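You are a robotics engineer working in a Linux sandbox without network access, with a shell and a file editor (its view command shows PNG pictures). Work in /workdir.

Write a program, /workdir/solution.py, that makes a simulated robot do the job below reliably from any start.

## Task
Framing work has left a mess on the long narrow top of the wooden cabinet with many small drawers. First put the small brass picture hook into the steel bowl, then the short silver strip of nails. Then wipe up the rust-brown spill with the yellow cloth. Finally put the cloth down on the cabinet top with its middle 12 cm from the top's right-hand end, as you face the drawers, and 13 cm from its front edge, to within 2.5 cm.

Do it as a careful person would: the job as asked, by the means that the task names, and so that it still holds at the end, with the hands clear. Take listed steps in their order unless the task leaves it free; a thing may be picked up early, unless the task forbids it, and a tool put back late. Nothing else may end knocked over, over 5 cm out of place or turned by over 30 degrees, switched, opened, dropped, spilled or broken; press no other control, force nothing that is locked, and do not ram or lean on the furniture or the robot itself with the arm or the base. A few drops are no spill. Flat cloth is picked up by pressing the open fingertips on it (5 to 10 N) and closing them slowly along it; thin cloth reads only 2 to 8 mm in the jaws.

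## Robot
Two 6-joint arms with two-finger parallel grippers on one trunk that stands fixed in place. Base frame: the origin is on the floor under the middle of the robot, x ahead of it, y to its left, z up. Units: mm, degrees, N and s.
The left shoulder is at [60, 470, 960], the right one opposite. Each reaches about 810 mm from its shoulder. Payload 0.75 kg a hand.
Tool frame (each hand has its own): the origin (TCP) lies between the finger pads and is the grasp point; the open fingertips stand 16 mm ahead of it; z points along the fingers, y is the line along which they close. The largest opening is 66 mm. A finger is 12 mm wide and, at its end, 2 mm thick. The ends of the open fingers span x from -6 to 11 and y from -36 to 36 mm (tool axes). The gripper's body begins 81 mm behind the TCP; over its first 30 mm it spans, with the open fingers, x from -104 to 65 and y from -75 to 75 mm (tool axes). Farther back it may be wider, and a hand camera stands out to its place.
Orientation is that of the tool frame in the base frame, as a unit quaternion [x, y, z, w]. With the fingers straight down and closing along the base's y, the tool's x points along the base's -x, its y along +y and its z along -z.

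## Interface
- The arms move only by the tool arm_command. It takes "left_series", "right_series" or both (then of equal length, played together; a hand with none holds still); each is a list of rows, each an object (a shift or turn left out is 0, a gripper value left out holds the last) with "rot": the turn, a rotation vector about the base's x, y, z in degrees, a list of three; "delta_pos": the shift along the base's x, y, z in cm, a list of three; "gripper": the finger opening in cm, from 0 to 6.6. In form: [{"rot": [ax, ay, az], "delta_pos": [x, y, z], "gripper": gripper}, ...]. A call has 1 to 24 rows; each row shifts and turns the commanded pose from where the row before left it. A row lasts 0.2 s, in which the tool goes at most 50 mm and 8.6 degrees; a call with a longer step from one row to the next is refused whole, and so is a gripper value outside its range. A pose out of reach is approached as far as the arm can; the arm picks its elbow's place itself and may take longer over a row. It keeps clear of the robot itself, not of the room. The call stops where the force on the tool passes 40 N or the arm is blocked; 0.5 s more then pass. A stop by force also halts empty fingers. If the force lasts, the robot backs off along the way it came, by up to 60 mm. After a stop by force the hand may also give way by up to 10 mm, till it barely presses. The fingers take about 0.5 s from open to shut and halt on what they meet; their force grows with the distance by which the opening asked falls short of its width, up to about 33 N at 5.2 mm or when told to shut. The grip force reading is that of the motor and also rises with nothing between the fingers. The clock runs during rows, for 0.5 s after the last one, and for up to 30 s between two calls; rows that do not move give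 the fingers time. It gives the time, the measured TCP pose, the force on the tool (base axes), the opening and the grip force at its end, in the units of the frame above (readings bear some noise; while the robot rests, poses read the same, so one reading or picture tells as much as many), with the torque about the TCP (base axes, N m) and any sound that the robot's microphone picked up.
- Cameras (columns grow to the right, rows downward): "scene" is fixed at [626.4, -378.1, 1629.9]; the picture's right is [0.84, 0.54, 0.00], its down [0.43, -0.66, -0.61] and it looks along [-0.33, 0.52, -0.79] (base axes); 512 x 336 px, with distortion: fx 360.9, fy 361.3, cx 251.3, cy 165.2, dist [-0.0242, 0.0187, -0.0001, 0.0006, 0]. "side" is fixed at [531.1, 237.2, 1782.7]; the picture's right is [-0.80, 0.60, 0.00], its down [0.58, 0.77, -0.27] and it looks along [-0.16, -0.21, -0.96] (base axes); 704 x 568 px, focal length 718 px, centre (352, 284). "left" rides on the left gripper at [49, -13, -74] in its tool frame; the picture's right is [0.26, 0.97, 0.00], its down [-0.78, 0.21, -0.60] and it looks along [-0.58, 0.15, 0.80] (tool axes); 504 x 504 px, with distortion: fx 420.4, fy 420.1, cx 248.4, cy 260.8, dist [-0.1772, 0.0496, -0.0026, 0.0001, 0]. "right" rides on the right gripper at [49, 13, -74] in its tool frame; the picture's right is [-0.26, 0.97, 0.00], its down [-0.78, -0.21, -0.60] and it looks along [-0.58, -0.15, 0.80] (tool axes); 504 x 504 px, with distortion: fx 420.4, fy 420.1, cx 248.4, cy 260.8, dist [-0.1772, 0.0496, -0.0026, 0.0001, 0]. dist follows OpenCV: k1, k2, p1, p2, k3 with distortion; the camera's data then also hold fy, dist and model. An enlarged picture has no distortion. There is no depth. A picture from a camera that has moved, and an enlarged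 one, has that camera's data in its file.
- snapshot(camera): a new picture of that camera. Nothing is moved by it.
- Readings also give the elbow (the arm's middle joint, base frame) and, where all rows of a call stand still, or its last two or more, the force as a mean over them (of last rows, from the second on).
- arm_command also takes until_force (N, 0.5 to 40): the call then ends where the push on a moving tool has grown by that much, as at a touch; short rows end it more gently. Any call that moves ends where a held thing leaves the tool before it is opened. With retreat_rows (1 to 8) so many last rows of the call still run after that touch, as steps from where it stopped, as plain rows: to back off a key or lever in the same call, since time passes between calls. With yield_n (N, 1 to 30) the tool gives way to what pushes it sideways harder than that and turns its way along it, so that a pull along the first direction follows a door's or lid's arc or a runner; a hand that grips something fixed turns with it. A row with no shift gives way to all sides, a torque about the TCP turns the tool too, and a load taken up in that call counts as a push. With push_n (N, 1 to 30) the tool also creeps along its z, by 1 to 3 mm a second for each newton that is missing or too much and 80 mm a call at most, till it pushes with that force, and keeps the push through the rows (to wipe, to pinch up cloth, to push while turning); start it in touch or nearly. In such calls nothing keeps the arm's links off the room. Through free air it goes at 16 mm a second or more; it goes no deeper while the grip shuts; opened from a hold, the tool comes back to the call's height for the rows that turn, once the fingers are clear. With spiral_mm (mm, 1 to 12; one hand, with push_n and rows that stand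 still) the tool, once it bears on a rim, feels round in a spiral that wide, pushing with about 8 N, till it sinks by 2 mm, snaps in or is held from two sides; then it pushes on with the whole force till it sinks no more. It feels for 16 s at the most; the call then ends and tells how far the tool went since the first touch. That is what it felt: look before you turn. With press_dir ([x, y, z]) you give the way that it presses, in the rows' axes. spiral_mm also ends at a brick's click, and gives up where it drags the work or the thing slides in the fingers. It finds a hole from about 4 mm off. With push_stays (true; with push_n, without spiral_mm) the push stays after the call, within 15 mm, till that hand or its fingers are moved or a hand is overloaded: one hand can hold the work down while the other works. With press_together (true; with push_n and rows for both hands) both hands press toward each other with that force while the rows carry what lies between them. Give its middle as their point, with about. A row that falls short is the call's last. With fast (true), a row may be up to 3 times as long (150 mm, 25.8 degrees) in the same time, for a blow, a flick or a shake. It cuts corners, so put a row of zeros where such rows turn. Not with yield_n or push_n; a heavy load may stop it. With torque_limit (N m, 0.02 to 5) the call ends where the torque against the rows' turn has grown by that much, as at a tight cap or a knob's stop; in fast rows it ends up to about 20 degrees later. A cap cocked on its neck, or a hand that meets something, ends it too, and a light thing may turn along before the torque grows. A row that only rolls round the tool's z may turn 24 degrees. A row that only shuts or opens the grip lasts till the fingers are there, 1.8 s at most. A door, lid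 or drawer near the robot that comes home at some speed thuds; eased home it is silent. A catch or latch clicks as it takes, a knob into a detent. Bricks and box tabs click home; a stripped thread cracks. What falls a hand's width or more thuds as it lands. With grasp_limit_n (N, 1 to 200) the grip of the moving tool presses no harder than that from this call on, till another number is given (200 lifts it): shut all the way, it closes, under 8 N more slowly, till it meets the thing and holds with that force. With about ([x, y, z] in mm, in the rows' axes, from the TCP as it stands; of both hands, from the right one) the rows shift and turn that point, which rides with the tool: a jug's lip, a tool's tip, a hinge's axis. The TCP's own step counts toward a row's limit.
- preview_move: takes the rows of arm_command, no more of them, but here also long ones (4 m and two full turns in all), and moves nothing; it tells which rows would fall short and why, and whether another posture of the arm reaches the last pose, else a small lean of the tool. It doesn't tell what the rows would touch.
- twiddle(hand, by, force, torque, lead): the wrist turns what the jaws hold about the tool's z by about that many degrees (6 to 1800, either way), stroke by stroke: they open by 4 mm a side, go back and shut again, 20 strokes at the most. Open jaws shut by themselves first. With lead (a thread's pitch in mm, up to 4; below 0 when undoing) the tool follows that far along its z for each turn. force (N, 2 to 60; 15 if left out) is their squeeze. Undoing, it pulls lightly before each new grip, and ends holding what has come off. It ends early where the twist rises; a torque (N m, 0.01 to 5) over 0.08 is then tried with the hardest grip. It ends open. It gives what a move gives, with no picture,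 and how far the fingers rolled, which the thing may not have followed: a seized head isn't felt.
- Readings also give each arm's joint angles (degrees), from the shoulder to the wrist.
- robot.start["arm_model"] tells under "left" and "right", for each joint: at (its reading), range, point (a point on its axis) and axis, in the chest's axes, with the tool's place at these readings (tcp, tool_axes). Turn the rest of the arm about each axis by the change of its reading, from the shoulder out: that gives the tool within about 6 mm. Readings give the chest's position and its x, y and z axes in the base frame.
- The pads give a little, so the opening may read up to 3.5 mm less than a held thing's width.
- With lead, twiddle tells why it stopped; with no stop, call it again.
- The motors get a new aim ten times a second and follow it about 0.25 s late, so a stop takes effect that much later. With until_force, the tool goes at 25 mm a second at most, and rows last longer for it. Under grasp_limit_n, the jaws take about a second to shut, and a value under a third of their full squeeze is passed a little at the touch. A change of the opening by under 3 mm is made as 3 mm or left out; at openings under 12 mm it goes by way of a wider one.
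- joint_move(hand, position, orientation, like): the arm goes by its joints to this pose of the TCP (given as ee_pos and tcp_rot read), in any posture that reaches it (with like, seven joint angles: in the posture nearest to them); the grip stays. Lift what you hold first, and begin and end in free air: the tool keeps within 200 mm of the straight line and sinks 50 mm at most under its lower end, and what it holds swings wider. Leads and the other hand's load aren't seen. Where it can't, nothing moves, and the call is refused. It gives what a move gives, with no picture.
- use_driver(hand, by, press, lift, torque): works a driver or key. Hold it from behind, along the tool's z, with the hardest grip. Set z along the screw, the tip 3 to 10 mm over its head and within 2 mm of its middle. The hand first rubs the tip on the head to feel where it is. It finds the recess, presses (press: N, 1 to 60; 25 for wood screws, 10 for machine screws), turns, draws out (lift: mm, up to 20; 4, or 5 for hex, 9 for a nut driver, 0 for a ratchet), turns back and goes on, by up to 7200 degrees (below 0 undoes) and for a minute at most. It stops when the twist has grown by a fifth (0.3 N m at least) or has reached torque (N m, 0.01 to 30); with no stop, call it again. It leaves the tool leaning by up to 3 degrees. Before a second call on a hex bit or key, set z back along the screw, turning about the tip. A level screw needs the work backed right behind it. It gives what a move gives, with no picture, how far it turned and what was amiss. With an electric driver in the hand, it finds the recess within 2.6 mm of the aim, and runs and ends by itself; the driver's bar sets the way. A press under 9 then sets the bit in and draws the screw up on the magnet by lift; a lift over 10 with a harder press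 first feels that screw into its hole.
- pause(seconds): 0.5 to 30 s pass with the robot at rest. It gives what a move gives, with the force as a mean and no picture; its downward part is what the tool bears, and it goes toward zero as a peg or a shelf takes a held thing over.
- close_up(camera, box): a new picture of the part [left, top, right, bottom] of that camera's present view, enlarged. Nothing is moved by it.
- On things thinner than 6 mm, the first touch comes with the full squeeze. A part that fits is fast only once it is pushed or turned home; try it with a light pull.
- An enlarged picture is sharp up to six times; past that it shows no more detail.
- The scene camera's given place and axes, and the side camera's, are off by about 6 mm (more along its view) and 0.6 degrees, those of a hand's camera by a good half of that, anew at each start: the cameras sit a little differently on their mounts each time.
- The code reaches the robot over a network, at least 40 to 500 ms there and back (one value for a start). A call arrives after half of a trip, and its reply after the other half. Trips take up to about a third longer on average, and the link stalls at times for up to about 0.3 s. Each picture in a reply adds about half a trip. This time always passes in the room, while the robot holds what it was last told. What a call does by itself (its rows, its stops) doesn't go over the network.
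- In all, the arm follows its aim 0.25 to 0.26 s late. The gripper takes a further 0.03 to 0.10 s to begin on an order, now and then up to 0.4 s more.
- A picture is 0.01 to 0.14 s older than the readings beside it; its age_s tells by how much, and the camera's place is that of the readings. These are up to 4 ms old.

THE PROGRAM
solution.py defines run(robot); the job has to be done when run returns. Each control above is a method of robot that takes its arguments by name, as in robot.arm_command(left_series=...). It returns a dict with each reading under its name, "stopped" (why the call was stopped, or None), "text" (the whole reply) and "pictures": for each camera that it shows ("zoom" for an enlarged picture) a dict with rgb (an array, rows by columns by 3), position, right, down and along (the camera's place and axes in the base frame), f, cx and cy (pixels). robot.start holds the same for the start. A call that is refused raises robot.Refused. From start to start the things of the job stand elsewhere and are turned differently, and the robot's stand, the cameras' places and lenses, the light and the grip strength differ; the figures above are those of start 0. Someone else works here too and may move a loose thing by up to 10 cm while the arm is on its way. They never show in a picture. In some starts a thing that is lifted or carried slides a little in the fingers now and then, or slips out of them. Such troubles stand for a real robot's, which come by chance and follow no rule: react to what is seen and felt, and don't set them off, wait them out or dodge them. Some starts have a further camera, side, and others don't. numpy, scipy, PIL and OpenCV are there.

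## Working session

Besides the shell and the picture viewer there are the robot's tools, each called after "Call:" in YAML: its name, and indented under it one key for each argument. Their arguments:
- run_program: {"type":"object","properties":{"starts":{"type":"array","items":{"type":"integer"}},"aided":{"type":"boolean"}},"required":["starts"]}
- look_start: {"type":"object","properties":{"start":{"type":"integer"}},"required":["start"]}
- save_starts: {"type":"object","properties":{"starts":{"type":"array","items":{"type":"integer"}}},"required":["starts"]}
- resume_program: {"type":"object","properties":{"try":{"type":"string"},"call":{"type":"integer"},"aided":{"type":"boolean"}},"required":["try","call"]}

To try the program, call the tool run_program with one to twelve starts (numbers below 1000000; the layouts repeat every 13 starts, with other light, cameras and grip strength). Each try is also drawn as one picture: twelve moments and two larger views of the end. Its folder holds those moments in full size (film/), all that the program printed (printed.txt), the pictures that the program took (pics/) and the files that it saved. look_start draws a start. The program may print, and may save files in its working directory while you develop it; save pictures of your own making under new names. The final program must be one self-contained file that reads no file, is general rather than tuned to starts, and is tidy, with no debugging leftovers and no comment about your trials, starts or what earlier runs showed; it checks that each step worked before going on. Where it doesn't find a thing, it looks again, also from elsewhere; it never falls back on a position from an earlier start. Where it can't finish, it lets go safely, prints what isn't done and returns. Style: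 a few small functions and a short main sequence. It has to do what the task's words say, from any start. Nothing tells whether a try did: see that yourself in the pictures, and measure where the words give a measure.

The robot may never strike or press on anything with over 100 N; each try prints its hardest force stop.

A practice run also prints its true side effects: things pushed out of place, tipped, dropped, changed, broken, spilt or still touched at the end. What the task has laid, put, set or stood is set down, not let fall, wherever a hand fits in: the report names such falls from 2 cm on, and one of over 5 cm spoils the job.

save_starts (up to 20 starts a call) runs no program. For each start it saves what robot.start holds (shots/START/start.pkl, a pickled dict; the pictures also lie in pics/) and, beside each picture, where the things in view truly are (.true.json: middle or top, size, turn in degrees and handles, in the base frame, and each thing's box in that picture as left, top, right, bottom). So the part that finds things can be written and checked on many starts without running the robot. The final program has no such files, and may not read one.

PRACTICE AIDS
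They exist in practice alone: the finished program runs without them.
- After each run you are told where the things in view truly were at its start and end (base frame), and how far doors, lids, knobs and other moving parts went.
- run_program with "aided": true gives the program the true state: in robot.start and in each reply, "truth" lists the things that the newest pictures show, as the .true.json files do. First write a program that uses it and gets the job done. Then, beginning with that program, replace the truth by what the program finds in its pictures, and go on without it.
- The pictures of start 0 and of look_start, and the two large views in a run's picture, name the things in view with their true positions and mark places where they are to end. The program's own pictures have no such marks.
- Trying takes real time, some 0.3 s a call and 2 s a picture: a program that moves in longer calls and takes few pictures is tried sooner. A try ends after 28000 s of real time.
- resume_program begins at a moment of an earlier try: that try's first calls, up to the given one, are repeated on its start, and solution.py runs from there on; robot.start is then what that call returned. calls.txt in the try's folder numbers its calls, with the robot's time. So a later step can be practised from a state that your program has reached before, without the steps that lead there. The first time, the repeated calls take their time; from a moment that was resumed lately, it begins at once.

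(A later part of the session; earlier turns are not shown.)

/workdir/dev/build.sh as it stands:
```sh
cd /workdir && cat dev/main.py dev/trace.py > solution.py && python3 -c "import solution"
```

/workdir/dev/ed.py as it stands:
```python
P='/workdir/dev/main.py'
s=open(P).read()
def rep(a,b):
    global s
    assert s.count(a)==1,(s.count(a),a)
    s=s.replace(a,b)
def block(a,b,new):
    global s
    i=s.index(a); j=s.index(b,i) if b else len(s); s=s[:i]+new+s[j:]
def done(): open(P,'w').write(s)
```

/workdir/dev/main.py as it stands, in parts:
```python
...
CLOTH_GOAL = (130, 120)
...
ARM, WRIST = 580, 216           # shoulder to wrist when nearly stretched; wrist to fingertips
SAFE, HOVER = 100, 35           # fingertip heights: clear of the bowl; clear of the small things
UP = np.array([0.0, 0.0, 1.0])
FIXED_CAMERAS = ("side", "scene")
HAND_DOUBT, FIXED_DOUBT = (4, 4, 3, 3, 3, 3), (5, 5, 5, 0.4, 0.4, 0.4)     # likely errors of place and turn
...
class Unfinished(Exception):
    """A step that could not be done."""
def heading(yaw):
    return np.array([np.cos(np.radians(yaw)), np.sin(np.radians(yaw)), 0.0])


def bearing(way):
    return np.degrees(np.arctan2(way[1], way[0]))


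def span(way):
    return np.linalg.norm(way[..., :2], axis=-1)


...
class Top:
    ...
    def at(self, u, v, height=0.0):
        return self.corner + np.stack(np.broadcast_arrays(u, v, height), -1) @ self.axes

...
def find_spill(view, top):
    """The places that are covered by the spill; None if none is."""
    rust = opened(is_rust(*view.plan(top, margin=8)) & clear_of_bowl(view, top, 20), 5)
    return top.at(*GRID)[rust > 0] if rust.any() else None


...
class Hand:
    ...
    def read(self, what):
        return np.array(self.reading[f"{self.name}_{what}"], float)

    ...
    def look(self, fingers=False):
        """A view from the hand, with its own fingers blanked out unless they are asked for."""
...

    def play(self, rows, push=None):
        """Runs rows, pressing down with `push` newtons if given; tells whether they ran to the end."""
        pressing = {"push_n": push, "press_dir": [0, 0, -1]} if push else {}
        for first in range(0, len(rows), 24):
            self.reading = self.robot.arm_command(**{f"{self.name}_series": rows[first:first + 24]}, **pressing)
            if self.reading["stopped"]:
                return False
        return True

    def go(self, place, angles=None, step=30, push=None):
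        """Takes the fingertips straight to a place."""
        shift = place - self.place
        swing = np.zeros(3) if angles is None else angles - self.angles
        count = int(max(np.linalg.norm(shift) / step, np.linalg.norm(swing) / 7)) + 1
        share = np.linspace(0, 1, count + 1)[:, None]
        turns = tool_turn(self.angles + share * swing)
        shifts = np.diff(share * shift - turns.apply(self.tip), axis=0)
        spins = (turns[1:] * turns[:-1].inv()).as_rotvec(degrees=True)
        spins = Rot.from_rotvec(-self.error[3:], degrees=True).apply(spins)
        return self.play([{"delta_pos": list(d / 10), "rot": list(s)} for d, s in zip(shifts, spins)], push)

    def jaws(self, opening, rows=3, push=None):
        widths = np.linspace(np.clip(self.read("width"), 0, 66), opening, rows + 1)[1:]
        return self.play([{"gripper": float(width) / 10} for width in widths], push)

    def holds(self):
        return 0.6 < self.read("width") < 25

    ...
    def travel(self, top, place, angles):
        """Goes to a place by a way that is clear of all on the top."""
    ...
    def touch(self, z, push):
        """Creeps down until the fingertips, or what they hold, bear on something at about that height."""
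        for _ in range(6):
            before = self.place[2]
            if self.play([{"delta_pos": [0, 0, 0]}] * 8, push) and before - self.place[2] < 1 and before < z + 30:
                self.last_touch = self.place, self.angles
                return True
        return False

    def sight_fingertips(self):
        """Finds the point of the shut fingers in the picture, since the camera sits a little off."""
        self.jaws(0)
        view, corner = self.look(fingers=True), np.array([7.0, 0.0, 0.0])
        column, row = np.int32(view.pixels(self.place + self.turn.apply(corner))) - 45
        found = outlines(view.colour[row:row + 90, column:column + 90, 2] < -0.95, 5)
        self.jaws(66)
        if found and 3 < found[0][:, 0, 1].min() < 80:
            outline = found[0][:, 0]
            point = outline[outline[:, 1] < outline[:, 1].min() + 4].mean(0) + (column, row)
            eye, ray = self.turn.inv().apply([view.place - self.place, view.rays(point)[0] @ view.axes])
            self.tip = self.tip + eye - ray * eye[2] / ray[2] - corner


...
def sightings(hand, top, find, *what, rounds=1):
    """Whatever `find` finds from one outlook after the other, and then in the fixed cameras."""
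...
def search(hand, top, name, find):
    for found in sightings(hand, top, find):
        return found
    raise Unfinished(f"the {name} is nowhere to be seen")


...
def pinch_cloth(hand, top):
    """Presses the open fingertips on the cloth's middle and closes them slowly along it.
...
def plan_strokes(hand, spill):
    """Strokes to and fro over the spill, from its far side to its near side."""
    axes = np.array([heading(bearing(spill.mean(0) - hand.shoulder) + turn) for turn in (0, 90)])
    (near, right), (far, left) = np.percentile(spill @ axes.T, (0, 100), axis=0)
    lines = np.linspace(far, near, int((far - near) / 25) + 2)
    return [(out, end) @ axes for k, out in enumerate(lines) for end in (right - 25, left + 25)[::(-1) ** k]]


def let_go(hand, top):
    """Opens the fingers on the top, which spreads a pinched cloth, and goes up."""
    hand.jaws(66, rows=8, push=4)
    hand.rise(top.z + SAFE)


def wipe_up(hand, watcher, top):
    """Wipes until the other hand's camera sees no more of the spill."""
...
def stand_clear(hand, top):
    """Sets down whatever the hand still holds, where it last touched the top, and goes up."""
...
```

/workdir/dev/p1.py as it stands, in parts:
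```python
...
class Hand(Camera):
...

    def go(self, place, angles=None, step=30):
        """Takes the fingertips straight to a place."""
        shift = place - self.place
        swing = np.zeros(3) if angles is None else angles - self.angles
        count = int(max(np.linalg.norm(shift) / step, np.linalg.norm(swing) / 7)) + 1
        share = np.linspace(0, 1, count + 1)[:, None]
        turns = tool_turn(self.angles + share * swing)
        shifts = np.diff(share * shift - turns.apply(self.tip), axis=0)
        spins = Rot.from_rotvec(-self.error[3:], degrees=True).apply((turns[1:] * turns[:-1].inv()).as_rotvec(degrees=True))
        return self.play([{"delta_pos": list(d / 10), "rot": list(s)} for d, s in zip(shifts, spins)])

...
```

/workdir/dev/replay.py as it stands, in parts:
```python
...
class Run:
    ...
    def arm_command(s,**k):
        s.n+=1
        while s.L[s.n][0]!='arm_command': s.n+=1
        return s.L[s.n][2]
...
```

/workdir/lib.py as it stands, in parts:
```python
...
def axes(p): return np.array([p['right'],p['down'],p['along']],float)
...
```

```bash
cd /workdir && cat runs/013_start4/printed.txt; sed -n '/- the cloth/,/^def stand_clear/p' runs/011_start5/solution.py
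```

```text
start [ 503.28 -169.36  858.4 ] [34.33  0.32 -0.07] F [11.  7. 13.] M -0.41 65.8 
3 [ 504.08 -169.62  860.02] [34.09  0.7   2.47] F [-18. -11.  12.] M -0.73 65.8 
0 [ 503.66 -169.17  858.3 ] [34.05  0.15  0.47] F [-2. -2. 17.] M -0.45 65.8 
-2 [ 503.07 -168.81  856.51] [33.95 -0.21 -2.07] F [-3. -1. 15.] M -0.37 65.8 
-4 [ 503.04 -168.47  855.14] [33.84 -0.34 -3.96] F [ 4.  3. 12.] M -0.33 65.8 
-6 [ 502.84 -168.35  855.77] [34.12 -0.01 -5.4 ] F [ 9.  5. 13.] M 0.52 65.9 
-8 [ 502.31 -168.24  857.15] [34.18 -0.13 -7.9 ] F [ 8.  6. 12.] M 0.57 65.9 
-10 [ 501.83 -168.18  857.84] [34.27 -0.07 -9.86] F [ 2.  2. 13.] M 0.55 65.9 
-8 [ 502.14 -168.37  857.38] [34.1   0.02 -8.56] F [ 6.  8. 14.] M 0.28 66.0 
-6 [ 504.22 -171.3   856.29] [34.06  0.21 -6.2 ] F [ 2.  2. 15.] M 0.29 65.9 
-4 [ 504.78 -171.7   855.04] [33.53  0.27 -4.04] F [-7. -3. 16.] M -0.39 65.9 
-2 [ 505.02 -171.64  856.21] [33.48  0.19 -2.45] F [-5. -3. 16.] M -0.70 65.8 
0 [ 505.39 -171.77  857.8 ] [33.82  0.13 -0.37] F [-7. -6. 16.] M -0.78 65.9 
yield 10 [ 504.99 -171.56  856.51] [33.87 -1.15 -1.64] F [-19. -13.  12.] M -0.50 65.9 
yield 10 [ 504.9  -171.32  855.72] [33.82 -1.43 -2.15] F [-20. -13.  14.] M -0.54 65.8 
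yield 15 [ 505.52 -170.35  854.15] [33.64 -2.15 -3.97] F [-22. -17.  19.] M -0.25 65.9 
yield 15 [ 505.82 -170.15  854.15] [33.64 -2.15 -3.97] F [-15. -11.  21.] M -0.21 65.9 
yield 22 [ 506.79 -169.6   853.75] [33.91 -2.03 -4.24] F [-7. -7. 31.] M 0.49 65.8 
yield 22 [ 506.73 -169.61  853.75] [34.14 -2.27 -4.16] F [-25. -18.  25.] M 0.13 65.8 
# ---------------------------------------------------------------- the cloth

def pinch_cloth(hand, top, angles):
    """Presses the open fingertips on the cloth's middle and closes them slowly along it."""
    for cloth in sightings(hand, top, find_cloth, rounds=2):
        hand.travel(top, cloth + HOVER * UP, angles)
        hand.go(cloth + 10 * UP, angles)
        if hand.touch(top.z, 6) and hand.jaws(0, rows=14, push=6) and hand.holds():
            return
        let_go(hand, top)
    raise Unfinished("the cloth couldn't be found or pinched up")


def slide(hand, places, step=14):
    """Slides the pinched cloth through places, as far as the arm reaches, pressing it on the top."""
    rows, last = [], hand.place
    for place in places:
        place = np.r_[place[:2], last[2]]
        wrist = hand.wrist(place, hand.angles)
        place -= wrist * [1, 1, 0] * max(0, 1 - np.sqrt((ARM + 18) ** 2 - wrist[2] ** 2) / span(wrist))
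        count = int(span(place - last) / step) + 1
        rows += [{"delta_pos": list((place - last) / count / 10)}] * count
        last = place
    return hand.play(rows, push=5) and hand.holds()


def plan_strokes(hand, spill):
    """Strokes to and fro over the spill, from its far side to its near side."""
    axes = np.array([heading(bearing(spill.mean(0) - hand.shoulder) + turn) for turn in (0, 90)])
    (near, right), (far, left) = np.percentile(spill @ axes.T, (0, 100), axis=0)
    lines = np.linspace(far, near, int((far - near) / 25) + 2)
    return [(out, end) @ axes for k, out in enumerate(lines) for end in (right - 25, left + 25)[::(-1) ** k]]


def let_go(hand, top):
    """Opens the fingers on the top, which spreads a pinched cloth, and goes up."""
    hand.jaws(66, rows=8, push=4)
    hand.rise(top.z + SAFE)


def wipe_up(hand, watcher, top):
    """Wipes until the other hand's camera sees no more of the spill."""
    spill = search(watcher, top, "spill", find_spill)
    angles = np.array([bearing(spill.mean(0) - hand.shoulder), 40, 0])
    for _ in range(4):
        if not hand.holds():
            pinch_cloth(hand, top, angles)
        if not slide(hand, plan_strokes(hand, spill) + [top.at(*CLOTH_GOAL)]):
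            let_go(hand, top)
            continue
        spill = find_spill(watcher.look(), top)
        if spill is None:
            return
    raise Unfinished("some of the spill is left")


def lay_cloth(hand, top):
    """Draws the cloth to its place and lets go; then measures, and does it again if it lies off."""
    goal, angles = top.at(*CLOTH_GOAL), hand.angles
    aim = goal + 8 * heading(angles[0])     # slanted fingers pinch a little behind their point
    for _ in range(4):
        if not hand.holds():
            pinch_cloth(hand, top, angles)
            slide(hand, [aim + 70 * top.axes[1]])
        for _ in range(2):
            slide(hand, [aim])
        let_go(hand, top)
        if span(search(hand, top, "cloth", find_cloth) - goal) < 15:
            return
    raise Unfinished("the cloth lies off its place")


def stand_clear(hand, top):
```

```bash
cd /workdir && cat dev/sm.py dev/pinch.py dev/t6.py dev/lg.sh; python3 dev/sm.py 012; python3 dev/pinch.py 011
```

```text
import sys,re,glob,pickle,numpy as np
sys.path.insert(0,'/workdir')
from lib import corner
np.set_printoptions(precision=0,suppress=True,linewidth=220)
for d in sorted(glob.glob(f'/workdir/runs/{sys.argv[1]}_start*'),key=lambda d:int(d.split('start')[1])):
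    i=int(d.split('start')[1]); txt=open(d+'/out.txt').read(); c=corner(i%13)
    m=re.search(r'Top\(\[(.*?)\] (\S+) (\S+)\)',txt); T=np.array(m.group(1).split(),float)
    sc=lambda pat:' '.join(a[1:]+('x' if b in('None','False') else '') for a,b in re.findall(r'^(\S+) '+pat+r'.*? => (\w*)',txt,re.M))
    print(f'{i}({i%13}) top{T-c} {m.group(2)} {m.group(3)} stops {txt.count("stopped")} |B',sc('find_bowl'),'|H',sc(r'find_small \(View, pic'),'|N',sc(r'find_small \(View, str'),'|in',sc('lies_in'),'|pinch',txt.count('pinch_cloth'),'wipes',txt.count('plan_strokes'),'cloth',np.array(re.findall(r'find_cloth \(View\) => \[(.*?)\]',txt)[-1].split(),float)[:2]-T[:2]-(130,120) if 'lay_cloth' in txt else '-')
    L=pickle.load(open(d+'/log.pkl','rb')); seen={}; ev=[]
    for n,(k,kw,r) in enumerate(L):
        for t in r.get('truth') or []:
            nm=t['name']
            if nm[:4] in('pict','nail','weig','cham','dipp') and 'leg' not in nm:
                p=np.array(t['centre'])
                if nm in seen and np.linalg.norm(p-seen[nm])>(12 if nm[:4]!='cham' else 40) and p[2]<900: ev.append(f'#{n} {nm[:4]} {(p-seen[nm])[:2]}')
                if p[2]<900: seen[nm]=p
    if ev: print('     ',' '.join(ev))
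import pickle,numpy as np,re,sys,glob
sys.path.insert(0,'/workdir')
np.set_printoptions(precision=1,suppress=True,linewidth=220)
for d in sorted(glob.glob(f'/workdir/runs/{sys.argv[1]}*')):
    L=pickle.load(open(f'{d}/log.pkl','rb')); txt=open(f'{d}/out.txt').read(); print(d[14:])
    g=lambda r:[np.array(t['centre']) for t in r.get('truth') or [] if t['name'].startswith('cham')]
    for n,(c,kw,r) in enumerate(L):
        rows=kw.get('right_series')
        if rows and kw.get('push_n') and 'gripper' in rows[-1]:
            b=[g(x[2]) for x in L[:n] if g(x[2])]; a=[g(x[2]) for x in L[n:] if g(x[2])]
            m=re.search(rf'#{n} .*?-> (\[.*?\]) (\[.*?\]) F (\[.*?\])',txt)
            if rows[-1]['gripper']==0 or L[n-1][2].get('right_width',0)>0.5:
                print('   ',n,'p',kw['push_n'],'w',r['right_width'],'dt%.1f'%(r['clock']-L[n-1][2].get('clock',0)),'cloth',b[-1][0] if b else '',a[0][0]-b[-1][0] if a and b else '',re.sub(' +',' ',' '.join(m.groups())) if m else '')
exec(open('dev/replay.py').read())
import sys
ims=[]
for a in sys.argv[1:]:
    d,ns=a.split(':'); R=Run(d); R.top.bowl=np.array([500,280,858])
    for n in map(int,ns.split(',')):
        if n<0: n=R.snaps()[n]
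        t=R.truth(n).get('chamois cloth')
        v=R.view(n); v2=R.view(n); v2.colour=np.float32(R.rgb(n)); im=np.uint8(np.nan_to_num(np.moveaxis(v2.plan(R.top,1,-30),0,-1))).copy()
        c=v.plan(R.top,2,4); pieces=opened(is_cloth(*c)&clear_of_bowl(v,R.top,10),7); cv2.drawContours(im,outlines(pieces,1),-1,(255,0,0),1); f=outlines(cv2.morphologyEx(pieces, cv2.MORPH_CLOSE, disc(25)), 7); cv2.drawContours(im,[cv2.convexHull(f[0])],-1,(255,255,255),1); m=find_cloth(v,R.top)
        if t:
            p=(t['centre']-corner(R.i%13))[:2]; print(d,n,None if m is None else R.top.local(m)[:2]-p); p=p+(60,30); cv2.circle(im,(int(p[1]),int(p[0])),3,(0,0,255),-1)
        cv2.rectangle(im,(30,60),(900,60+int(R.top.depth)),(0,255,0),1)
        ims.append(label(im[30:350,:320],f'{d[9:]} {n}'))
save('v/a.png',grid(ims,min(5,len(ims))))
# usage: lg.sh run from to thing
awk -v a=$2 -v b=$3 '{ if ($1 ~ /^#/) n=substr($1,2)+0; if (n>=a && n<=b) print }' /workdir/runs/$1/out.txt | grep -v '^plan_bowl\|^look_into' | python3 -c "
import sys,re
for l in sys.stdin:
    l=l.rstrip()
    if 'snapshot' in l: l=l[:l.index('{')]+l.split(\"'\")[3]+' '+' '.join(re.findall(r\"\('(?:$4)[^)]*\)\",l))
    l=re.sub(r' g None| p None|\[\d+\.\ds\]','',l); l=re.sub(r'(g \d\.\d)\d+',r'\1',l); print(re.sub(r' +',' ',l)[:160])
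"
1(1) top[6. 4. 6.] 0.8 256.2 stops 0 |B .15x .45 .49 .48 .51 .51 |H .84 .76 |N .83 .49 |in .70 .85 |pinch 1 wipes 1 cloth [ 4. -7.]
      #37 pict [-4.  6.] #44 pict [116. 163.] #45 pict [ 2. -1.] #64 nail [-3.  4.] #71 nail [155. 203.] #89 cham [ 65. 143.] #90 cham [-80.  79.] #92 cham [ 63. -61.] #94 cham [-63.  58.] #96 cham [ 56. -65.] #97 cham [ -36. -215.]
2(2) top[ 2. -0.  1.] 0.4 257.1 stops 0 |B .29x .77 .59 .77 .54 .80 |H .84 .86 |N .88 .77 |in .77 .87 |pinch 2 wipes 1 cloth [-5. -7.]
      #37 pict [-4.  7.] #38 pict [ 2. -2.] #44 pict [ 21. 212.] #65 nail [0. 0.] #71 nail [-28. 286.] #99 cham [ 67. 164.] #100 cham [-68.  68.] #102 cham [ 49. -52.] #104 cham [-55.  47.] #106 cham [ 51. -59.] #107 cham [ -31. -217.] #133 cham [18. 60.] #134 cham [ -6. -49.]
4(4) top[ 2. -3. 10.] 0.7 253.9 stops 0 |B .75 .62 .80 .58 .82 |H .79 .83 |N .87 .73 |in .70 .85 |pinch 0 wipes 0 cloth -
      #34 pict [-3.  6.] #35 pict [0. 1.] #41 pict [ 43. 140.] #61 nail [-3.  5.] #62 nail [ 1. -1.] #68 nail [ 63. 179.]
8(8) top[ 2.  0. -4.] 0.2 259.7 stops 2 |B .17x .70 .48 .79 .55 .77 .51 .83 |H .93 .75 .93 .41 |N .89 .04x .16x .88 .68 |in .00x .76 .82 |pinch 3 wipes 1 cloth [ 7. -3.]
      #37 pict [-3.  2.] #38 pict [1. 0.] #39 pict [5. 4.] #59 pict [-3.  2.] #60 pict [-1.  1.] #66 pict [ 20. 116.] #78 nail [18.  4.] #79 nail [53. 12.] #97 nail [-1.  1.] #103 nail [ -7. 229.] #130 cham [ 47. 130.] #131 cham [-66.  72.] #133 cham [ 50. -49.] #135 cham [-59.  56.] #137 cham [ 53. -52.] #138 cham [ -36. -219.] #167 cham [13. 59.]
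011_start10
    80 p 6 w 2.3 dt10.9 cloth [ 494. -171.  859.] [-1.  1.  8.] [ 497.8 -169.7 860.6] [46.6 41.4 -0.1] [-2 0 8]
    88 p 4 w 65.8 dt3.2 cloth [ 490. -237.  867.] [ 3. -7. -5.] [ 496.1 -243.8 862.2] [45.5 41.3 0.2] [ 0 -1 9]
011_start11
    101 p 6 w 2.2 dt6.6 cloth [ 495. -172.  859.] [-7.  3. 10.] [ 493.7 -169. 863.6] [47. 41.3 -0.2] [-3 0 10]
    108 p 4 w 65.6 dt2.6 cloth [ 488. -236.  869.] [ 8. -7. -7.] [ 495.5 -238.1 864.2] [46.9 41.2 -0.3] [0 1 8]
011_start12
    88 p 6 w 3.0 dt9.8 cloth [ 496. -170.  859.] [ 0.  0. 11.] [ 497.2 -163.9 866.1] [46.5 41.6 -0.1] [ 0 -1 11]
    95 p 4 w 65.5 dt2.5 cloth [ 492. -235.  869.] [ 7. -9. -8.] [ 496.7 -243.6 863.7] [45.4 41.7 0.2] [ 1 -2 10]
    106 p 6 w 2.6 dt11.1 cloth [ 496. -249.  861.] [ 3. -2.  8.] [ 502.5 -249.8 862.1] [46.9 44.1 -0.5] [-1 0 12]
    110 p 4 w 65.1 dt2.5 cloth [ 492. -233.  869.] [ 0. -7. -7.] [ 498.2 -242.9 862. ] [44.6 44.6 0.7] [6 3 7]
011_start2
    88 p 6 w 0.0 dt3.8 cloth [ 495. -121.  859.] [ 19. -15.   2.] [ 496.1 -114.7 868.8] [49.8 41.2 -0.5] [-3 -2 10]
    99 p 6 w 0.0 dt4.0 cloth [ 490. -121.  859.] [ 20. -16.   1.] [ 484. -110.1 869.1] [50.2 41.3 -0.5] [-4 -2 11]
    108 p 6 w 0.0 dt3.8 cloth [ 486. -122.  859.] [ 21. -15.   1.] [ 484.7 -124.9 869.1] [49.4 41.1 -0.3] [ 0 0 10]
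    120 p 6 w 0.0 dt6.1 cloth [ 483. -123.  859.] [ 14. -14.   3.] [ 484.9 -117.4 869.1] [49.7 41.2 -0.6] [-2 -2 10]
    131 p 6 w 0.0 dt3.6 cloth [ 476. -124.  860.] [ 21. -16.   0.] [ 471.6 -112.5 869.1] [50. 41.4 -0.7] [ 2 1 11]
    140 p 6 w 0.0 dt5.0 cloth [ 475. -126.  859.] [ 19. -16.   2.] [ 472.9 -129.5 869. ] [49.3 41.1 -0.1] [-1 -1 9]
011_start4
    90 p 6 w 0.0 dt4.7 cloth [ 495. -171.  859.] [-25.  18.   0.] [ 502.5 -170.3 862.1] [46.9 41.1 -0.4] [-1 -2 11]
    100 p 6 w 0.0 dt4.9 cloth [ 490. -175.  859.] [-22.  21.   0.] [ 490.1 -197.7 860.7] [46.9 41.2 -0.4] [ 2 0 11]
    111 p 6 w 0.0 dt4.0 cloth [ 487. -177.  859.] [-24.  17.   0.] [ 491.9 -186.2 861.1] [47. 41.3 -0.4] [ 2 -1 11]
    122 p 6 w 0.0 dt4.0 cloth [ 483. -181.  859.] [-24.  17.   0.] [ 492. -186.6 860.9] [46.8 41.5 -0.4] [ 3 -2 9]
    134 p 6 w 0.0 dt4.2 cloth [ 478. -185.  859.] [-24.  17.   0.] [ 485.8 -184.4 860.8] [46.9 41.5 -0.3] [-3 -1 11]
    144 p 6 w 0.0 dt4.5 cloth [ 472. -189.  859.] [-22.  21.   0.] [ 468.6 -209.7 859.4] [46.8 41.3 -0. ] [1 0 9]
011_start5
    85 p 6 w 4.0 dt8.8 cloth [ 495. -121.  859.] [-4.  1. 10.] [ 492.8 -123.6 862.9] [48.9 41.8 0.1] [ 0 0 12]
    92 p 4 w 65.6 dt2.4 cloth [ 487. -184.  870.] [ 6. -5. -7.] [ 490.2 -191.3 863. ] [48.8 41.6 -0.1] [-2 0 10]
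011_start7
    88 p 6 w 2.4 dt6.8 cloth [ 496. -172.  859.] [ 0. -4. 10.] [ 497.4 -175.4 858.1] [46.7 41.6 -0.6] [ 0 -1 10]
    95 p 4 w 65.6 dt3.0 cloth [ 488. -242.  870.] [ 4. -4. -8.] [ 493.4 -245.5 859.7] [46.3 41.2 -0.5] [-2 -2 9]
    106 p 6 w 2.0 dt12.2 cloth [ 489. -246.  861.] [  9. -10.   4.] [ 498.4 -258.2 860.7] [47. 43.1 -1.7] [ 0 -1 11]
    110 p 4 w 65.5 dt2.4 cloth [ 494. -237.  865.] [-3. -1. -2.] [ 496.6 -249.3 860.9] [44.6 43.6 -0.7] [7 0 8]
011_start8
    107 p 6 w 0.0 dt5.0 cloth [ 544. -122.  859.] [ 19. -19.   1.] [ 549.9 -113.5 870.6] [47.2 41.6 -0.6] [-1 -1 12]
    117 p 6 w 0.0 dt4.5 cloth [ 539. -123.  859.] [ 21. -19.   1.] [ 542.4 -116.2 870.5] [46.7 41.6 -0.3] [-8 -3 11]
    128 p 6 w 0.0 dt5.0 cloth [ 536. -125.  860.] [ 24. -18.   0.] [ 537.1 -121.4 870.6] [46.8 41.6 -0.3] [-2 0 9]
    137 p 6 w 0.0 dt3.9 cloth [ 536. -125.  859.] [ 20. -17.   1.] [ 531.6 -124. 870.5] [46.6 41.2 0. ] [-2 -1 10]
    149 p 6 w 0.0 dt4.4 cloth [ 533. -125.  859.] [ 21. -22.   1.] [ 537.6 -118.7 870.6] [46.2 41.8 -0.3] [ 0 -1 9]
    160 p 6 w 0.0 dt9.1 cloth [ 527. -128.  859.] [ 23. -20.   0.] [ 527.4 -123.5 870.8] [46.7 42. -0.4] [ 1 0 11]
    169 p 6 w 0.0 dt3.5 cloth [ 524. -128.  859.] [ 23. -18.   0.] [ 518.3 -128. 870.5] [46.4 41.1 0.3] [-5 -1 11]
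011_start9
    79 p 6 w 2.4 dt10.0 cloth [ 544. -172.  859.] [-4.  4. 10.] [ 546.6 -167.3 865.2] [43.7 41.6 -0.6] [-1 -1 9]
    86 p 4 w 65.5 dt2.6 cloth [ 538. -233.  868.] [ 8. -7. -5.] [ 546.8 -239.1 863.5] [44.7 41.2 -0.8] [-3 0 7]
```

```bash
cd /workdir && cp dev/main.py dev/main_v012.py && cat > /tmp/e.py <<'EOF'
exec(open('/workdir/dev/ed.py').read())
block('    def play(self, rows, push=None):','    def go(self', '''    def play(self, rows, push=None, **options):
        """Runs rows, pressing down with `push` newtons if given; tells whether they ran to the end."""
        if push:
            options.update(push_n=push, press_dir=[0, 0, -1])
        for first in range(0, len(rows), 24):
            self.reading = self.robot.arm_command(**{f"{self.name}_series": rows[first:first + 24]}, **options)
            if self.reading["stopped"]:
                return False
        return True

''')
rep('''    def go(self, place, angles=None, step=30, push=None):''','''    def go(self, place, angles=None, step=30):''')
rep('''zip(shifts, spins)], push)''','''zip(shifts, spins)])''')
rep('''self.play([{"delta_pos": [0, 0, 0]}] * 8, push)''','''self.play([STILL] * 8, push)''')
rep('''UP = np.array([0.0, 0.0, 1.0])
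''','''UP, STILL = np.array([0.0, 0.0, 1.0]), {"delta_pos": [0, 0, 0]}
''')
rep('''    def sight_fingertips(self):''','''    def level(self):
        """Presses the open fingertips down and lets the hand give way until both of them bear."""
        for _ in range(4):
            before = self.angles[2]
            if self.play([STILL] * 10, 20, yield_n=1) and abs(self.angles[2] - before) < 1:
                return True
        return False

    def sight_fingertips(self):''')
block('def pinch_cloth(','def plan_strokes(','''def pinch_cloth(hand, top, angles):
    """Presses the open fingertips on the cloth's middle and closes them slowly along it."""
    for cloth in sightings(hand, top, find_cloth, rounds=2):
        hand.travel(top, cloth + HOVER * UP, angles)
        hand.go(cloth + 10 * UP, angles)
        if hand.touch(top.z, 6) and hand.level() and hand.jaws(0, rows=14, push=6) and hand.holds():
            return
        let_go(hand, top)
    raise Unfinished("the cloth couldn't be found or pinched up")


def slide(hand, places):
    """Slides the pinched cloth through places, as far as the arm reaches, pressing it on the top."""
    rows, last = [], hand.place
    for place in places:
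        place = np.r_[place[:2], last[2]]
        wrist = hand.wrist(place, hand.angles)
        place -= wrist * [1, 1, 0] * max(0, 1 - np.sqrt((ARM + 18) ** 2 - wrist[2] ** 2) / span(wrist))
        count = int(span(place - last) / 14) + 1
        rows += [{"delta_pos": list((place - last) / count / 10)}] * count
        last = place
    return hand.play(rows, push=5) and hand.holds()


''')
block('def wipe_up(','def stand_clear(','''def wipe_up(hand, watcher, top):
    """Wipes until the other hand's camera sees no more of the spill."""
    spill = search(watcher, top, "spill", find_spill)
    angles = np.array([bearing(spill.mean(0) - hand.shoulder), 40, 0])
    for _ in range(4):
        if not hand.holds():
            pinch_cloth(hand, top, angles)
        if not slide(hand, plan_strokes(hand, spill) + [top.at(*CLOTH_GOAL)]):
            let_go(hand, top)
            continue
        spill = find_spill(watcher.look(), top)
        if spill is None:
            return
    raise Unfinished("some of the spill is left")


def lay_cloth(hand, top):
    """Draws the cloth to its place and lets go; then measures, and does it again if it lies off."""
    goal, angles = top.at(*CLOTH_GOAL), hand.angles
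    aim = goal + 8 * heading(angles[0])     # slanted fingers pinch a little behind their point
    for _ in range(4):
        if not hand.holds():
            pinch_cloth(hand, top, angles)
            slide(hand, [aim + 70 * top.axes[1]])
        for _ in range(2):
            slide(hand, [aim])
        let_go(hand, top)
        if span(search(hand, top, "cloth", find_cloth) - goal) < 15:
            return
    raise Unfinished("the cloth lies off its place")


''')
done()
EOF
python3 /tmp/e.py && sh dev/build.sh
```

```text
(no output)
```

Call:
run_program:
  starts: [2,4,8]
  aided: true

```text
start 2: the program ran to its end; ended at 210 s after 111 calls; force stops 0; side effects: none; picture: runs/014_start2/film.png
truly, at the start (base frame, mm): picture hook middle [417.0, 108.0, 865.0], turned 178.0 degrees; weighing bowl middle [431.0, 312.0, 888.0], turned 93.0 degrees; nail strip middle [460.0, 9.0, 863.0], turned -180.0 degrees; chamois cloth middle [493.0, -123.0, 859.0], its own corners [[415.0, -40.0, 864.0], [410.0, -196.0, 859.0], [567.0, -204.0, 860.0], [572.0, -46.0, 859.0]], 100% lying open; glaze library top top [490.0, 500.0, 858.0], turned -90.0 degrees; deep teal drawer middle [447.0, 105.0, 780.0], slid to 0.0 (shut 0.0, open 172.0); deep cream drawer middle [447.0, -53.0, 780.0], slid to 0.0 (shut 0.0, open 172.0); deep black drawer middle [447.0, 263.0, 780.0], slid to 0.0 (shut 0.0, open 172.0); deep grey drawer middle [447.0, -211.0, 780.0], slid to 0.0 (shut 0.0, open 172.0); deep red drawer middle [447.0, 421.0, 780.0], slid to 0.0 (shut 0.0, open 172.0); mid teal drawer middle [447.0, 105.0, 687.0], slid to 0.0 (shut 0.0, open 172.0); mid cream drawer middle [447.0, -53.0, 687.0], slid to 0.0 (shut 0.0, open 172.0)
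truly, at the end (base frame, mm): picture hook middle [435.0, 325.0, 871.0], turned 156.0 degrees; weighing bowl middle [432.0, 309.0, 888.0], turned 94.0 degrees; nail strip middle [431.0, 298.0, 869.0], turned 158.0 degrees; chamois cloth middle [488.0, -194.0, 864.0], its own corners [[448.0, -94.0, 863.0], [387.0, -237.0, 859.0], [531.0, -289.0, 859.0], [577.0, -141.0, 876.0]], 95% lying open; glaze library top top [490.0, 500.0, 858.0], turned -90.0 degrees; deep teal drawer middle [447.0, 105.0, 780.0], slid to 0.0 (shut 0.0, open 172.0); deep black drawer middle [447.0, 263.0, 780.0], slid to 0.0 (shut 0.0, open 172.0); deep grey drawer middle [447.0, -211.0, 780.0], slid to 0.0 (shut 0.0, open 172.0); deep cream drawer middle [447.0, -53.0, 780.0], slid to 0.0 (shut 0.0, open 172.0); mid teal drawer middle [447.0, 105.0, 687.0], slid to 0.0 (shut 0.0, open 172.0)
truly, parts that move: deep teal drawer slides from 0 (shut) to 172 (open) mm: 0 at the start, 0 to 0 on the way, 0 at the end; deep cream drawer slides from 0 (shut) to 172 (open) mm: 0 at the start, 0 to 0 on the way, 0 at the end; deep black drawer slides from 0 (shut) to 172 (open) mm: 0 at the start, 0 to 0 on the way, 0 at the end; deep grey drawer slides from 0 (shut) to 172 (open) mm: 0 at the start, 0 to 0 on the way, 0 at the end; deep red drawer slides from 0 (shut) to 172 (open) mm: 0 at the start, 0 to 0 on the way, 0 at the end; mid teal drawer slides from 0 (shut) to 172 (open) mm: 0 at the start, 0 to 0 on the way, 0 at the end; mid cream drawer slides from 0 (shut) to 172 (open) mm: 0 at the start, 0 to 0 on the way, 0 at the end; mid grey drawer slides from 0 (shut) to 172 (open) mm: 0 at the start, 0 to 0 on the way, 0 at the end
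All done.

start 4: the program ran to its end; ended at 298 s after 152 calls; force stops 0; side effects: none; picture: runs/014_start4/film.png
truly, at the start (base frame, mm): picture hook middle [435.0, 77.0, 865.0], turned 149.0 degrees; weighing bowl middle [469.0, 208.0, 888.0], turned -136.0 degrees; nail strip middle [403.0, 9.0, 863.0], turned -156.0 degrees; chamois cloth middle [493.0, -173.0, 859.0], its own corners [[415.0, -90.0, 864.0], [410.0, -246.0, 859.0], [567.0, -254.0, 860.0], [572.0, -97.0, 859.0]], 100% lying open; glaze library top top [490.0, 450.0, 858.0], turned -90.0 degrees; deep cream drawer middle [447.0, -103.0, 780.0], slid to 0.0 (shut 0.0, open 172.0); deep teal drawer middle [447.0, 55.0, 780.0], slid to 0.0 (shut 0.0, open 172.0); deep black drawer middle [447.0, 213.0, 780.0], slid to 0.0 (shut 0.0, open 172.0); deep grey drawer middle [447.0, -261.0, 780.0], slid to 0.0 (shut 0.0, open 172.0)
truly, at the end (base frame, mm): picture hook middle [472.0, 218.0, 871.0], turned 148.0 degrees; weighing bowl middle [467.0, 205.0, 888.0], turned -136.0 degrees; nail strip middle [466.0, 193.0, 869.0], turned 147.0 degrees; chamois cloth middle [501.0, -163.0, 859.0], its own corners [[454.0, -59.0, 864.0], [398.0, -205.0, 859.0], [544.0, -264.0, 860.0], [600.0, -117.0, 859.0]], 100% lying open; glaze library top top [490.0, 450.0, 858.0], turned -90.0 degrees; deep cream drawer middle [447.0, -103.0, 780.0], slid to 0.0 (shut 0.0, open 172.0); deep grey drawer middle [447.0, -261.0, 780.0], slid to 0.0 (shut 0.0, open 172.0); deep teal drawer middle [447.0, 55.0, 780.0], slid to 0.0 (shut 0.0, open 172.0); mid cream drawer middle [447.0, -103.0, 687.0], slid to 0.0 (shut 0.0, open 172.0); mid grey drawer middle [447.0, -261.0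, 687.0], slid to 0.0 (shut 0.0, open 172.0); canvas cloth middle [789.0, -298.0, 861.0], its own corners [[915.0, -454.0, 862.0], [917.0, -156.0, 861.0], [673.0, -148.0, 861.0], [671.0, -446.0, 862.0]], 100% lying open; mid teal drawer middle [447.0, 55.0, 687.0], slid to 0.0 (shut 0.0, open 172.0); deep black drawer middle [447.0, 213.0, 780.0], slid to 0.0 (shut 0.0, open 172.0); soft cream drawer middle [447.0, -103.0, 594.0], slid to 0.0 (shut 0.0, open 172.0); soft grey drawer middle [447.0, -261.0, 594.0], slid to 0.0 (shut 0.0, open 172.0); deep red drawer middle [447.0, 371.0, 780.0], slid to 0.0 (shut 0.0, open 172.0)
truly, parts that move: deep cream drawer slides from 0 (shut) to 172 (open) mm: 0 at the start, 0 to 0 on the way, 0 at the end; deep teal drawer slides from 0 (shut) to 172 (open) mm: 0 at the start, 0 to 0 on the way, 0 at the end; deep black drawer slides from 0 (shut) to 172 (open) mm: 0 at the start, 0 to 0 on the way, 0 at the end; deep grey drawer slides from 0 (shut) to 172 (open) mm: 0 at the start, 0 to 0 on the way, 0 at the end; mid grey drawer slides from 0 (shut) to 172 (open) mm: 0 at the start, 0 to 0 on the way, 0 at the end; mid cream drawer slides from 0 (shut) to 172 (open) mm: 0 at the start, 0 to 0 on the way, 0 at the end; soft grey drawer slides from 0 (shut) to 172 (open) mm: 0 at the start, 0 to 0 on the way, 0 at the end; deep red drawer slides from 0 (shut) to 172 (open) mm: 0 at the start, 0 to 0 on the way, 0 at the end
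Stopped: the cloth couldn't be found or pinched up. Not done: wipe up the spill; put the cloth in its place

start 8: the program ran to its end; ended at 237 s after 131 calls; force stops 0; side effects: none; picture: runs/014_start8/film.png
truly, at the start (base frame, mm): picture hook middle [510.0, 176.0, 865.0], turned 100.0 degrees; weighing bowl middle [520.0, 287.0, 888.0], turned -111.0 degrees; nail strip middle [456.0, 32.0, 863.0], turned 125.0 degrees; chamois cloth middle [543.0, -123.0, 859.0], its own corners [[465.0, -40.0, 864.0], [460.0, -196.0, 859.0], [617.0, -204.0, 860.0], [622.0, -46.0, 859.0]], 100% lying open; glaze library top top [540.0, 500.0, 858.0], turned -90.0 degrees; brayer roller middle [540.0, 850.0, 878.0], turned to 0.3 degrees (shut 0.0, open 360.0); deep white drawer middle [497.0, 737.0, 780.0], slid to 0.0 (shut 0.0, open 172.0); narrow ink brayer middle [540.0, 924.0, 870.0], turned -90.0 degrees; dipping tongs middle [538.0, 524.0, 862.0], turned -90.0 degrees; dipping tongs leg middle [541.0, 521.0, 862.0], turned to 0.0 degrees (shut 0.0, open 40.0); deep brown drawer middle [497.0, 895.0, 780.0], slid to 0.0 (shut 0.0, open 172.0); deep yellow drawer middle [497.0, 579.0, 780.0], slid to 0.0 (shut 0.0, open 172.0); deep cream drawer middle [497.0, -53.0, 780.0], slid to 0.0 (shut 0.0, open 172.0); deep grey drawer middle [497.0, -211.0, 780.0], slid to 0.0 (shut 0.0, open 172.0); deep teal drawer middle [497.0, 105.0, 780.0], slid to 0.0 (shut 0.0, open 172.0); mid white drawer middle [497.0, 737.0, 687.0], slid to 0.0 (shut 0.0, open 172.0)
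truly, at the end (base frame, mm): picture hook middle [598.0, 297.0, 871.0], turned -89.0 degrees; weighing bowl middle [591.0, 271.0, 888.0], turned -112.0 degrees; nail strip middle [588.0, 261.0, 869.0], turned 159.0 degrees; chamois cloth middle [544.0, -197.0, 861.0], its own corners [[462.0, -123.0, 862.0], [471.0, -277.0, 859.0], [626.0, -268.0, 859.0], [608.0, -112.0, 859.0]], 99% lying open; glaze library top top [540.0, 500.0, 858.0], turned -90.0 degrees; deep teal drawer middle [497.0, 105.0, 780.0], slid to 0.0 (shut 0.0, open 172.0); deep grey drawer middle [497.0, -211.0, 780.0], slid to 0.0 (shut 0.0, open 172.0); deep black drawer middle [497.0, 263.0, 780.0], slid to 0.0 (shut 0.0, open 172.0); deep cream drawer middle [497.0, -53.0, 780.0], slid to 0.0 (shut 0.0, open 172.0)
truly, parts that move: brayer roller turns from 0 (shut) to 360 (open) degrees: 0.3 at the start, 0.3 to 0.3 on the way, 0.3 at the end; deep white drawer slides from 0 (shut) to 172 (open) mm: 0 at the start, 0 to 0 on the way, 0 at the end; dipping tongs leg turns from 0 (shut) to 40 (open) degrees: 0 at the start, 0 to 0 on the way, 0 at the end; deep brown drawer slides from 0 (shut) to 172 (open) mm: 0 at the start, 0 to 0 on the way, 0 at the end; deep yellow drawer slides from 0 (shut) to 172 (open) mm: 0 at the start, 0 to 0 on the way, 0 at the end; deep cream drawer slides from 0 (shut) to 172 (open) mm: 0 at the start, 0 to 0 on the way, 0 at the end; deep grey drawer slides from 0 (shut) to 172 (open) mm: 0 at the start, 0 to 0 on the way, 0 at the end; deep teal drawer slides from 0 (shut) to 172 (open) mm: 0 at the start, 0 to 0 on the way, 0 at the end
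All done.
```

```bash
cd /workdir; python3 dev/sm.py 014 | grep top; for s in 2 4 8; do echo == $s; grep -A2 '^survey' runs/014_start$s/out.txt | tail -2; n=$(grep -n 'find_spill' runs/014_start$s/out.txt | head -1 | cut -d: -f1); tail -n +$n runs/014_start$s/out.txt | grep -v snapshot | grep ' p [0-9]\|find_' | sed 's/ g None//; s/  */ /g' | cut -c1-150 | head -24; done
```

```text
2(2) top[ 2. -0.  0.] 0.4 257.3 stops 0 |B .30 .58 .78 .56 .82 |H .83 .87 |N .88 .77 |in .77 .87 |pinch 2 wipes 1 cloth [ 2. -3.]
4(4) top[ 2. -3. 10.] 0.7 254.0 stops 0 |B .74 .61 .78 .59 .81 |H .79 .84 |N .87 .72 |in .71 .84 |pinch 0 wipes 0 cloth -
8(8) top[ 1.  0. -4.] 0.1 259.6 stops 2 |B .17x .71 .11x .17x .18x .27x .12x .89 .48 .44 .50 .45 |H .93 .80 |N .88 .79 |in .83 .80 |pinch 1 wipes 1 cloth [10. -5.]
== 2
    right [ 4.6 -1.4  6.1  3.5  1.9 -2.2] [-0.4  2.2 16. ] [ 34.6  50.4 488.4]
    left [-1.8  0.3 -0.7 -1.7 -0.3  1.1] [ 2.6  0.5 16. ] [ 33.4  52.2 479.1]
0.00 find_spill (View) => arr(2149, 3) mean [521.2 74.4 858.4] [0.2s]
search (left, spill, find_spill) => arr(2149, 3) mean [521.2 74.4 858.4] [0.3s]
0.00 find_cloth (View) => [ 496.4 -119.8 858.4] [0.2s]
 #82 t131.2 r n8 d [0 0 0] p 6 -> [ 498.6 -119.2 870.1] [49.1 41. 0.1] F [ 2 0 12] w 65.9 
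 #83 t134.1 r n10 d [0 0 0] p 20 -> [ 505. -112.6 869.9] [47. 44.2 1.7] F [-5 -3 24] w 65.9 
 #84 t136.9 r n10 d [0 0 0] p 20 -> [ 506.9 -109.3 870.7] [47.6 46.3 2.5] F [-4 -3 29] w 65.9 
 #85 t145.5 r n14 d [0 0 0] g 0.0 p 6 -> [ 500.6 -115.4 869.9] [47.7 43.4 2.9] F [1 0 9] w 3.0 
 #86 t151.1 r n24 d [ -1.5 223.7 0. ] p 5 -> [495.9 110.8 871. ] [47.7 43.3 3.5] F [18 28 11] w 2.6 
 #87 t156.7 r n24 d [ 15.9 -63. 0. ] p 5 -> [505.8 52.1 870. ] [48. 42.9 3.9] F [ 7 12 8] w 2.6 
 #88 t161.3 r n19 d [ -23.8 -234.5 0. ] p 5 -> [ 490.5 -184.5 870.2] [48.1 43.1 2.9] F [11 10 9] w 2.6 
0.00 find_spill (View) => None [0.2s]
 #90 t163.0 r n1 d [6.1 1.2 0. ] p 5 -> [ 490.5 -186.1 870.3] [48.2 42.9 3.2] F [-14 -1 12] w 2.6 
 #91 t164.0 r n1 d [6.2 2.8 0. ] p 5 -> [ 496.2 -185.6 870. ] [48. 42.7 3.2] F [-15 -5 13] w 2.6 
 #92 t166.6 r n8 d [0 0 0] g 6.6 p 4 -> [ 497.7 -187. 870. ] [48.2 42.1 3.1] F [-7 -2 8] w 65.1 
0.00 find_cloth (View) => [ 503.8 -198. 858.4] [0.3s]
search (right, cloth, find_cloth) => [ 503.8 -198. 858.4] [0.4s]
0.00 find_cloth (View) => [ 503.1 -198.7 858.4] [0.2s]
 #101 t180.2 r n8 d [0 0 0] p 6 -> [ 505.3 -198.3 870.3] [47.2 43.8 2.9] F [-2 -3 9] w 65.9 
 #102 t183.0 r n10 d [0 0 0] p 20 -> [ 512.5 -193. 871.4] [46.9 46.6 2.6] F [-9 -5 28] w 65.9 
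 #103 t192.0 r n14 d [0 0 0] g 0.0 p 6 -> [ 507.7 -195.6 870.8] [47. 44.4 3.3] F [1 2 8] w 4.4 
 #104 t194.0 r n6 d [-11.6 82.3 0. ] p 5 -> [ 494.6 -121. 870.1] [46.5 43.6 3.6] F [-9 -9 11] w 4.4 
 #105 t195.8 r n5 d [ 2. -62.3 0. ] p 5 -> [ 496.7 -168.2 870.9] [47.7 44.7 3.3] F [ 9 10 9] w 4.4 
 #106 t197.0 r n2 d [ -0.1 -15.1 0. ] p 5 -> [ 497.1 -183.9 870.9] [47.6 44.8 3.3] F [10 10 9] w 4.4 
 #107 t204.3 r n8 d [0 0 0] g 6.6 p 4 -> [ 497.7 -190.2 870.6] [47.4 44.4 3.1] F [2 2 8] w 64.8 
== 4
    right [ 3.8 -2.2 -4.5 -7.1 -1.4 -3.2] [ 2.7  1.6 16. ] [ 30.5  50.5 499.8]
    left [-3.4 -0.3  8.2 -1.8  0.7  1.8] [-0.7 -1.9 16. ] [ 29.3  47.3 503.6]
0.00 find_spill (View) => arr(1976, 3) mean [516.5 21.5 868.4] [0.2s]
search (left, spill, find_spill) => arr(1976, 3) mean [516.5 21.5 868.4] [0.3s]
0.00 find_cloth (View) => None [0.2s]
0.00 find_cloth (View) => None [0.2s]
0.00 find_cloth (View) => None [0.2s]
0.00 find_cloth (View) => [ 499. -169.6 868.4] [0.2s]
 #88 t154.0 r n8 d [0 0 0] p 6 -> [ 501.6 -168.8 866.8] [47.9 41. -0.7] F [ 2 0 11] w 65.8 
 #89 t156.6 r n8 d [0 0 0] p 6 -> [ 501.6 -169. 866.6] [48. 41. -0.8] F [ 0 -2 9] w 65.6 
 #90 t159.5 r n10 d [0 0 0] p 20 -> [ 509.2 -164.5 863.6] [49.8 43.9 -2.7] F [-5 -3 24] w 65.3 
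 #91 t162.5 r n10 d [0 0 0] p 20 -> [ 512.3 -162.8 861.5] [51.4 44.8 -4.3] F [-4 -3 29] w 65.2 
 #92 t165.4 r n10 d [0 0 0] p 20 -> [ 514. -162.2 858.2] [54.3 46.8 -7.8] F [-5 -3 29] w 65.4 
 #93 t168.3 r n10 d [0 0 0] p 20 -> [ 515.1 -161. 852.4] [ 57.4 49.7 -12.4] F [-4 0 30] w 65.6 
 #94 t170.9 r n8 d [0 0 0] g 6.6 p 4 -> [ 511.2 -163.1 854.8] [ 57.7 48.1 -12. ] F [ 4 4 12] w 66.0 
0.00 find_cloth (View) => [ 490. -188.1 868.4] [0.2s]
 #101 t181.8 r n8 d [0 0 0] p 6 -> [ 493.7 -185.5 866.1] [47.8 41.3 -0.4] F [ 2 0 11] w 65.6 
 #102 t184.3 r n8 d [0 0 0] p 6 -> [ 493.6 -185.7 865.9] [48. 41.3 -0.5] F [ 0 0 12] w 65.5 
 #103 t187.3 r n10 d [0 0 0] p 20 -> [ 501.5 -181.8 862.2] [49.8 43.8 -2.6] F [-5 -5 26] w 65.0 
 #104 t190.3 r n10 d [0 0 0] p 20 -> [ 505.3 -180.1 860.1] [51.6 45.6 -4.5] F [-4 -3 28] w 65.2 
 #105 t193.2 r n10 d [0 0 0] p 20 -> [ 506.7 -180.1 855.5] [56.1 47.7 -9.8] F [-4 -3 28] w 65.4 
 #106 t196.3 r n10 d [0 0 0] p 20 -> [ 507.3 -178.9 852.2] [ 57.2 49.5 -12.2] F [-6 -1 31] w 65.6 
 #107 t198.9 r n8 d [0 0 0] g 6.6 p 4 -> [ 504.1 -180.9 854.1] [ 57.4 48.1 -11.7] F [ 4 4 12] w 66.0 
0.00 find_cloth (View) => [ 506.8 -171.2 868.4] [0.2s]
 #115 t213.5 r n8 d [0 0 0] p 6 -> [ 508.6 -168.2 867. ] [48. 41.3 -0.5] F [ 0 0 11] w 65.8 
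 #116 t216.1 r n8 d [0 0 0] p 6 -> [ 508.6 -168.4 866.8] [48. 41.2 -0.6] F [ 2 0 11] w 65.5 
== 8
    right [-3.5 -1.2  5.4  3.6  2.2  0.8] [-5.4 -2.8 16. ] [ 34.1  54.  508.4]
    left [ 2.5  0.9 -5.  -0.8  1.3 -0.2] [ 4.2  3.  16. ] [ 28.7  47.6 497.5]
0.00 find_spill (View) => arr(2171, 3) mean [574.1 72.7 854.1] [0.2s]
search (left, spill, find_spill) => arr(2171, 3) mean [574.1 72.7 854.1] [0.3s]
0.00 find_cloth (View) => [ 548.2 -118.4 854.1] [0.2s]
 #93 t142.1 r n8 d [0 0 0] p 6 -> [ 551.6 -115.5 871.7] [45.9 41.6 0.3] F [ 4 1 11] w 65.6 
 #94 t144.7 r n10 d [0 0 0] p 20 -> [ 557.7 -110.9 872. ] [44.6 44.2 1.1] F [-5 -4 24] w 65.8 
 #95 t149.0 r n14 d [0 0 0] g 0.0 p 6 -> [ 550.7 -109. 870.8] [46.8 42.3 0.2] F [ 0 1 10] w 0.0 
 #96 t151.7 r n8 d [0 0 0] g 6.6 p 4 -> [ 556.9 -118.2 871.6] [44.6 42. 1. ] F [ 6 0 10] w 65.3 
0.00 find_cloth (View) => [ 543.4 -117.8 854.1] [0.3s]
 #104 t163.2 r n8 d [0 0 0] p 6 -> [ 547. -117.6 871.9] [45.4 41. 0.1] F [ 2 1 11] w 65.9 
 #105 t165.8 r n10 d [0 0 0] p 20 -> [ 552.6 -113.4 872. ] [44.3 43.7 0.6] F [-4 -3 24] w 65.8 
 #106 t174.5 r n14 d [0 0 0] g 0.0 p 6 -> [ 546.2 -111.4 870.7] [46. 42.1 0.2] F [-1 0 10] w 0.5 
 #107 t181.7 r n8 d [0 0 0] g 6.6 p 4 -> [ 551.7 -120.6 871.6] [43.6 41.7 1.4] F [-1 -2 9] w 65.3 
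0.00 find_cloth (View) => None [0.3s]
0.00 find_cloth (View) => [ 534.1 -123.1 854.1] [0.2s]
 #116 t194.8 r n8 d [0 0 0] p 6 -> [ 536.9 -120.9 872.1] [45.8 41.5 0.4] F [-1 -2 10] w 65.8 
 #117 t197.5 r n10 d [0 0 0] p 20 -> [ 542.9 -116. 871.6] [44.5 44. 1.5] F [-6 -6 25] w 65.8 
 #118 t200.1 r n10 d [0 0 0] p 20 -> [ 544.5 -114.1 871. ] [43.4 44.9 3.8] F [-10 -5 24] w 66.0 
 #119 t202.8 r n10 d [0 0 0] p 20 -> [ 544.8 -113.8 870.9] [43.5 45.1 3.8] F [-12 -9 28] w 66.0 
 #120 t211.3 r n14 d [0 0 0] g 0.0 p 6 -> [ 539.5 -117. 870.8] [45. 42.7 3.3] F [1 0 9] w 2.8 
 #121 t216.7 r n24 d [ 15.7 186.5 0. ] p 5 -> [542.2 78.5 869.5] [45.3 42.3 4.5] F [18 27 13] w 2.6 
 #122 t222.2 r n24 d [ 37.2 -66.2 0. ] p 5 -> [584.3 10.1 869.6] [45.2 41.9 4.2] F [19 22 11] w 2.6 
 #123 t225.8 r n15 d [ -51.7 -192.7 0. ] p 5 -> [ 539.1 -184. 870.7] [45.3 42. 3.6] F [13 9 10] w 2.6 
0.00 find_spill (View) => None [0.2s]
 #125 t227.2 r n1 d [7.2 0.3 0. ] p 5 -> [ 540.1 -185.7 870.8] [45.4 41.6 3.7] F [-14 -2 10] w 2.6 
```

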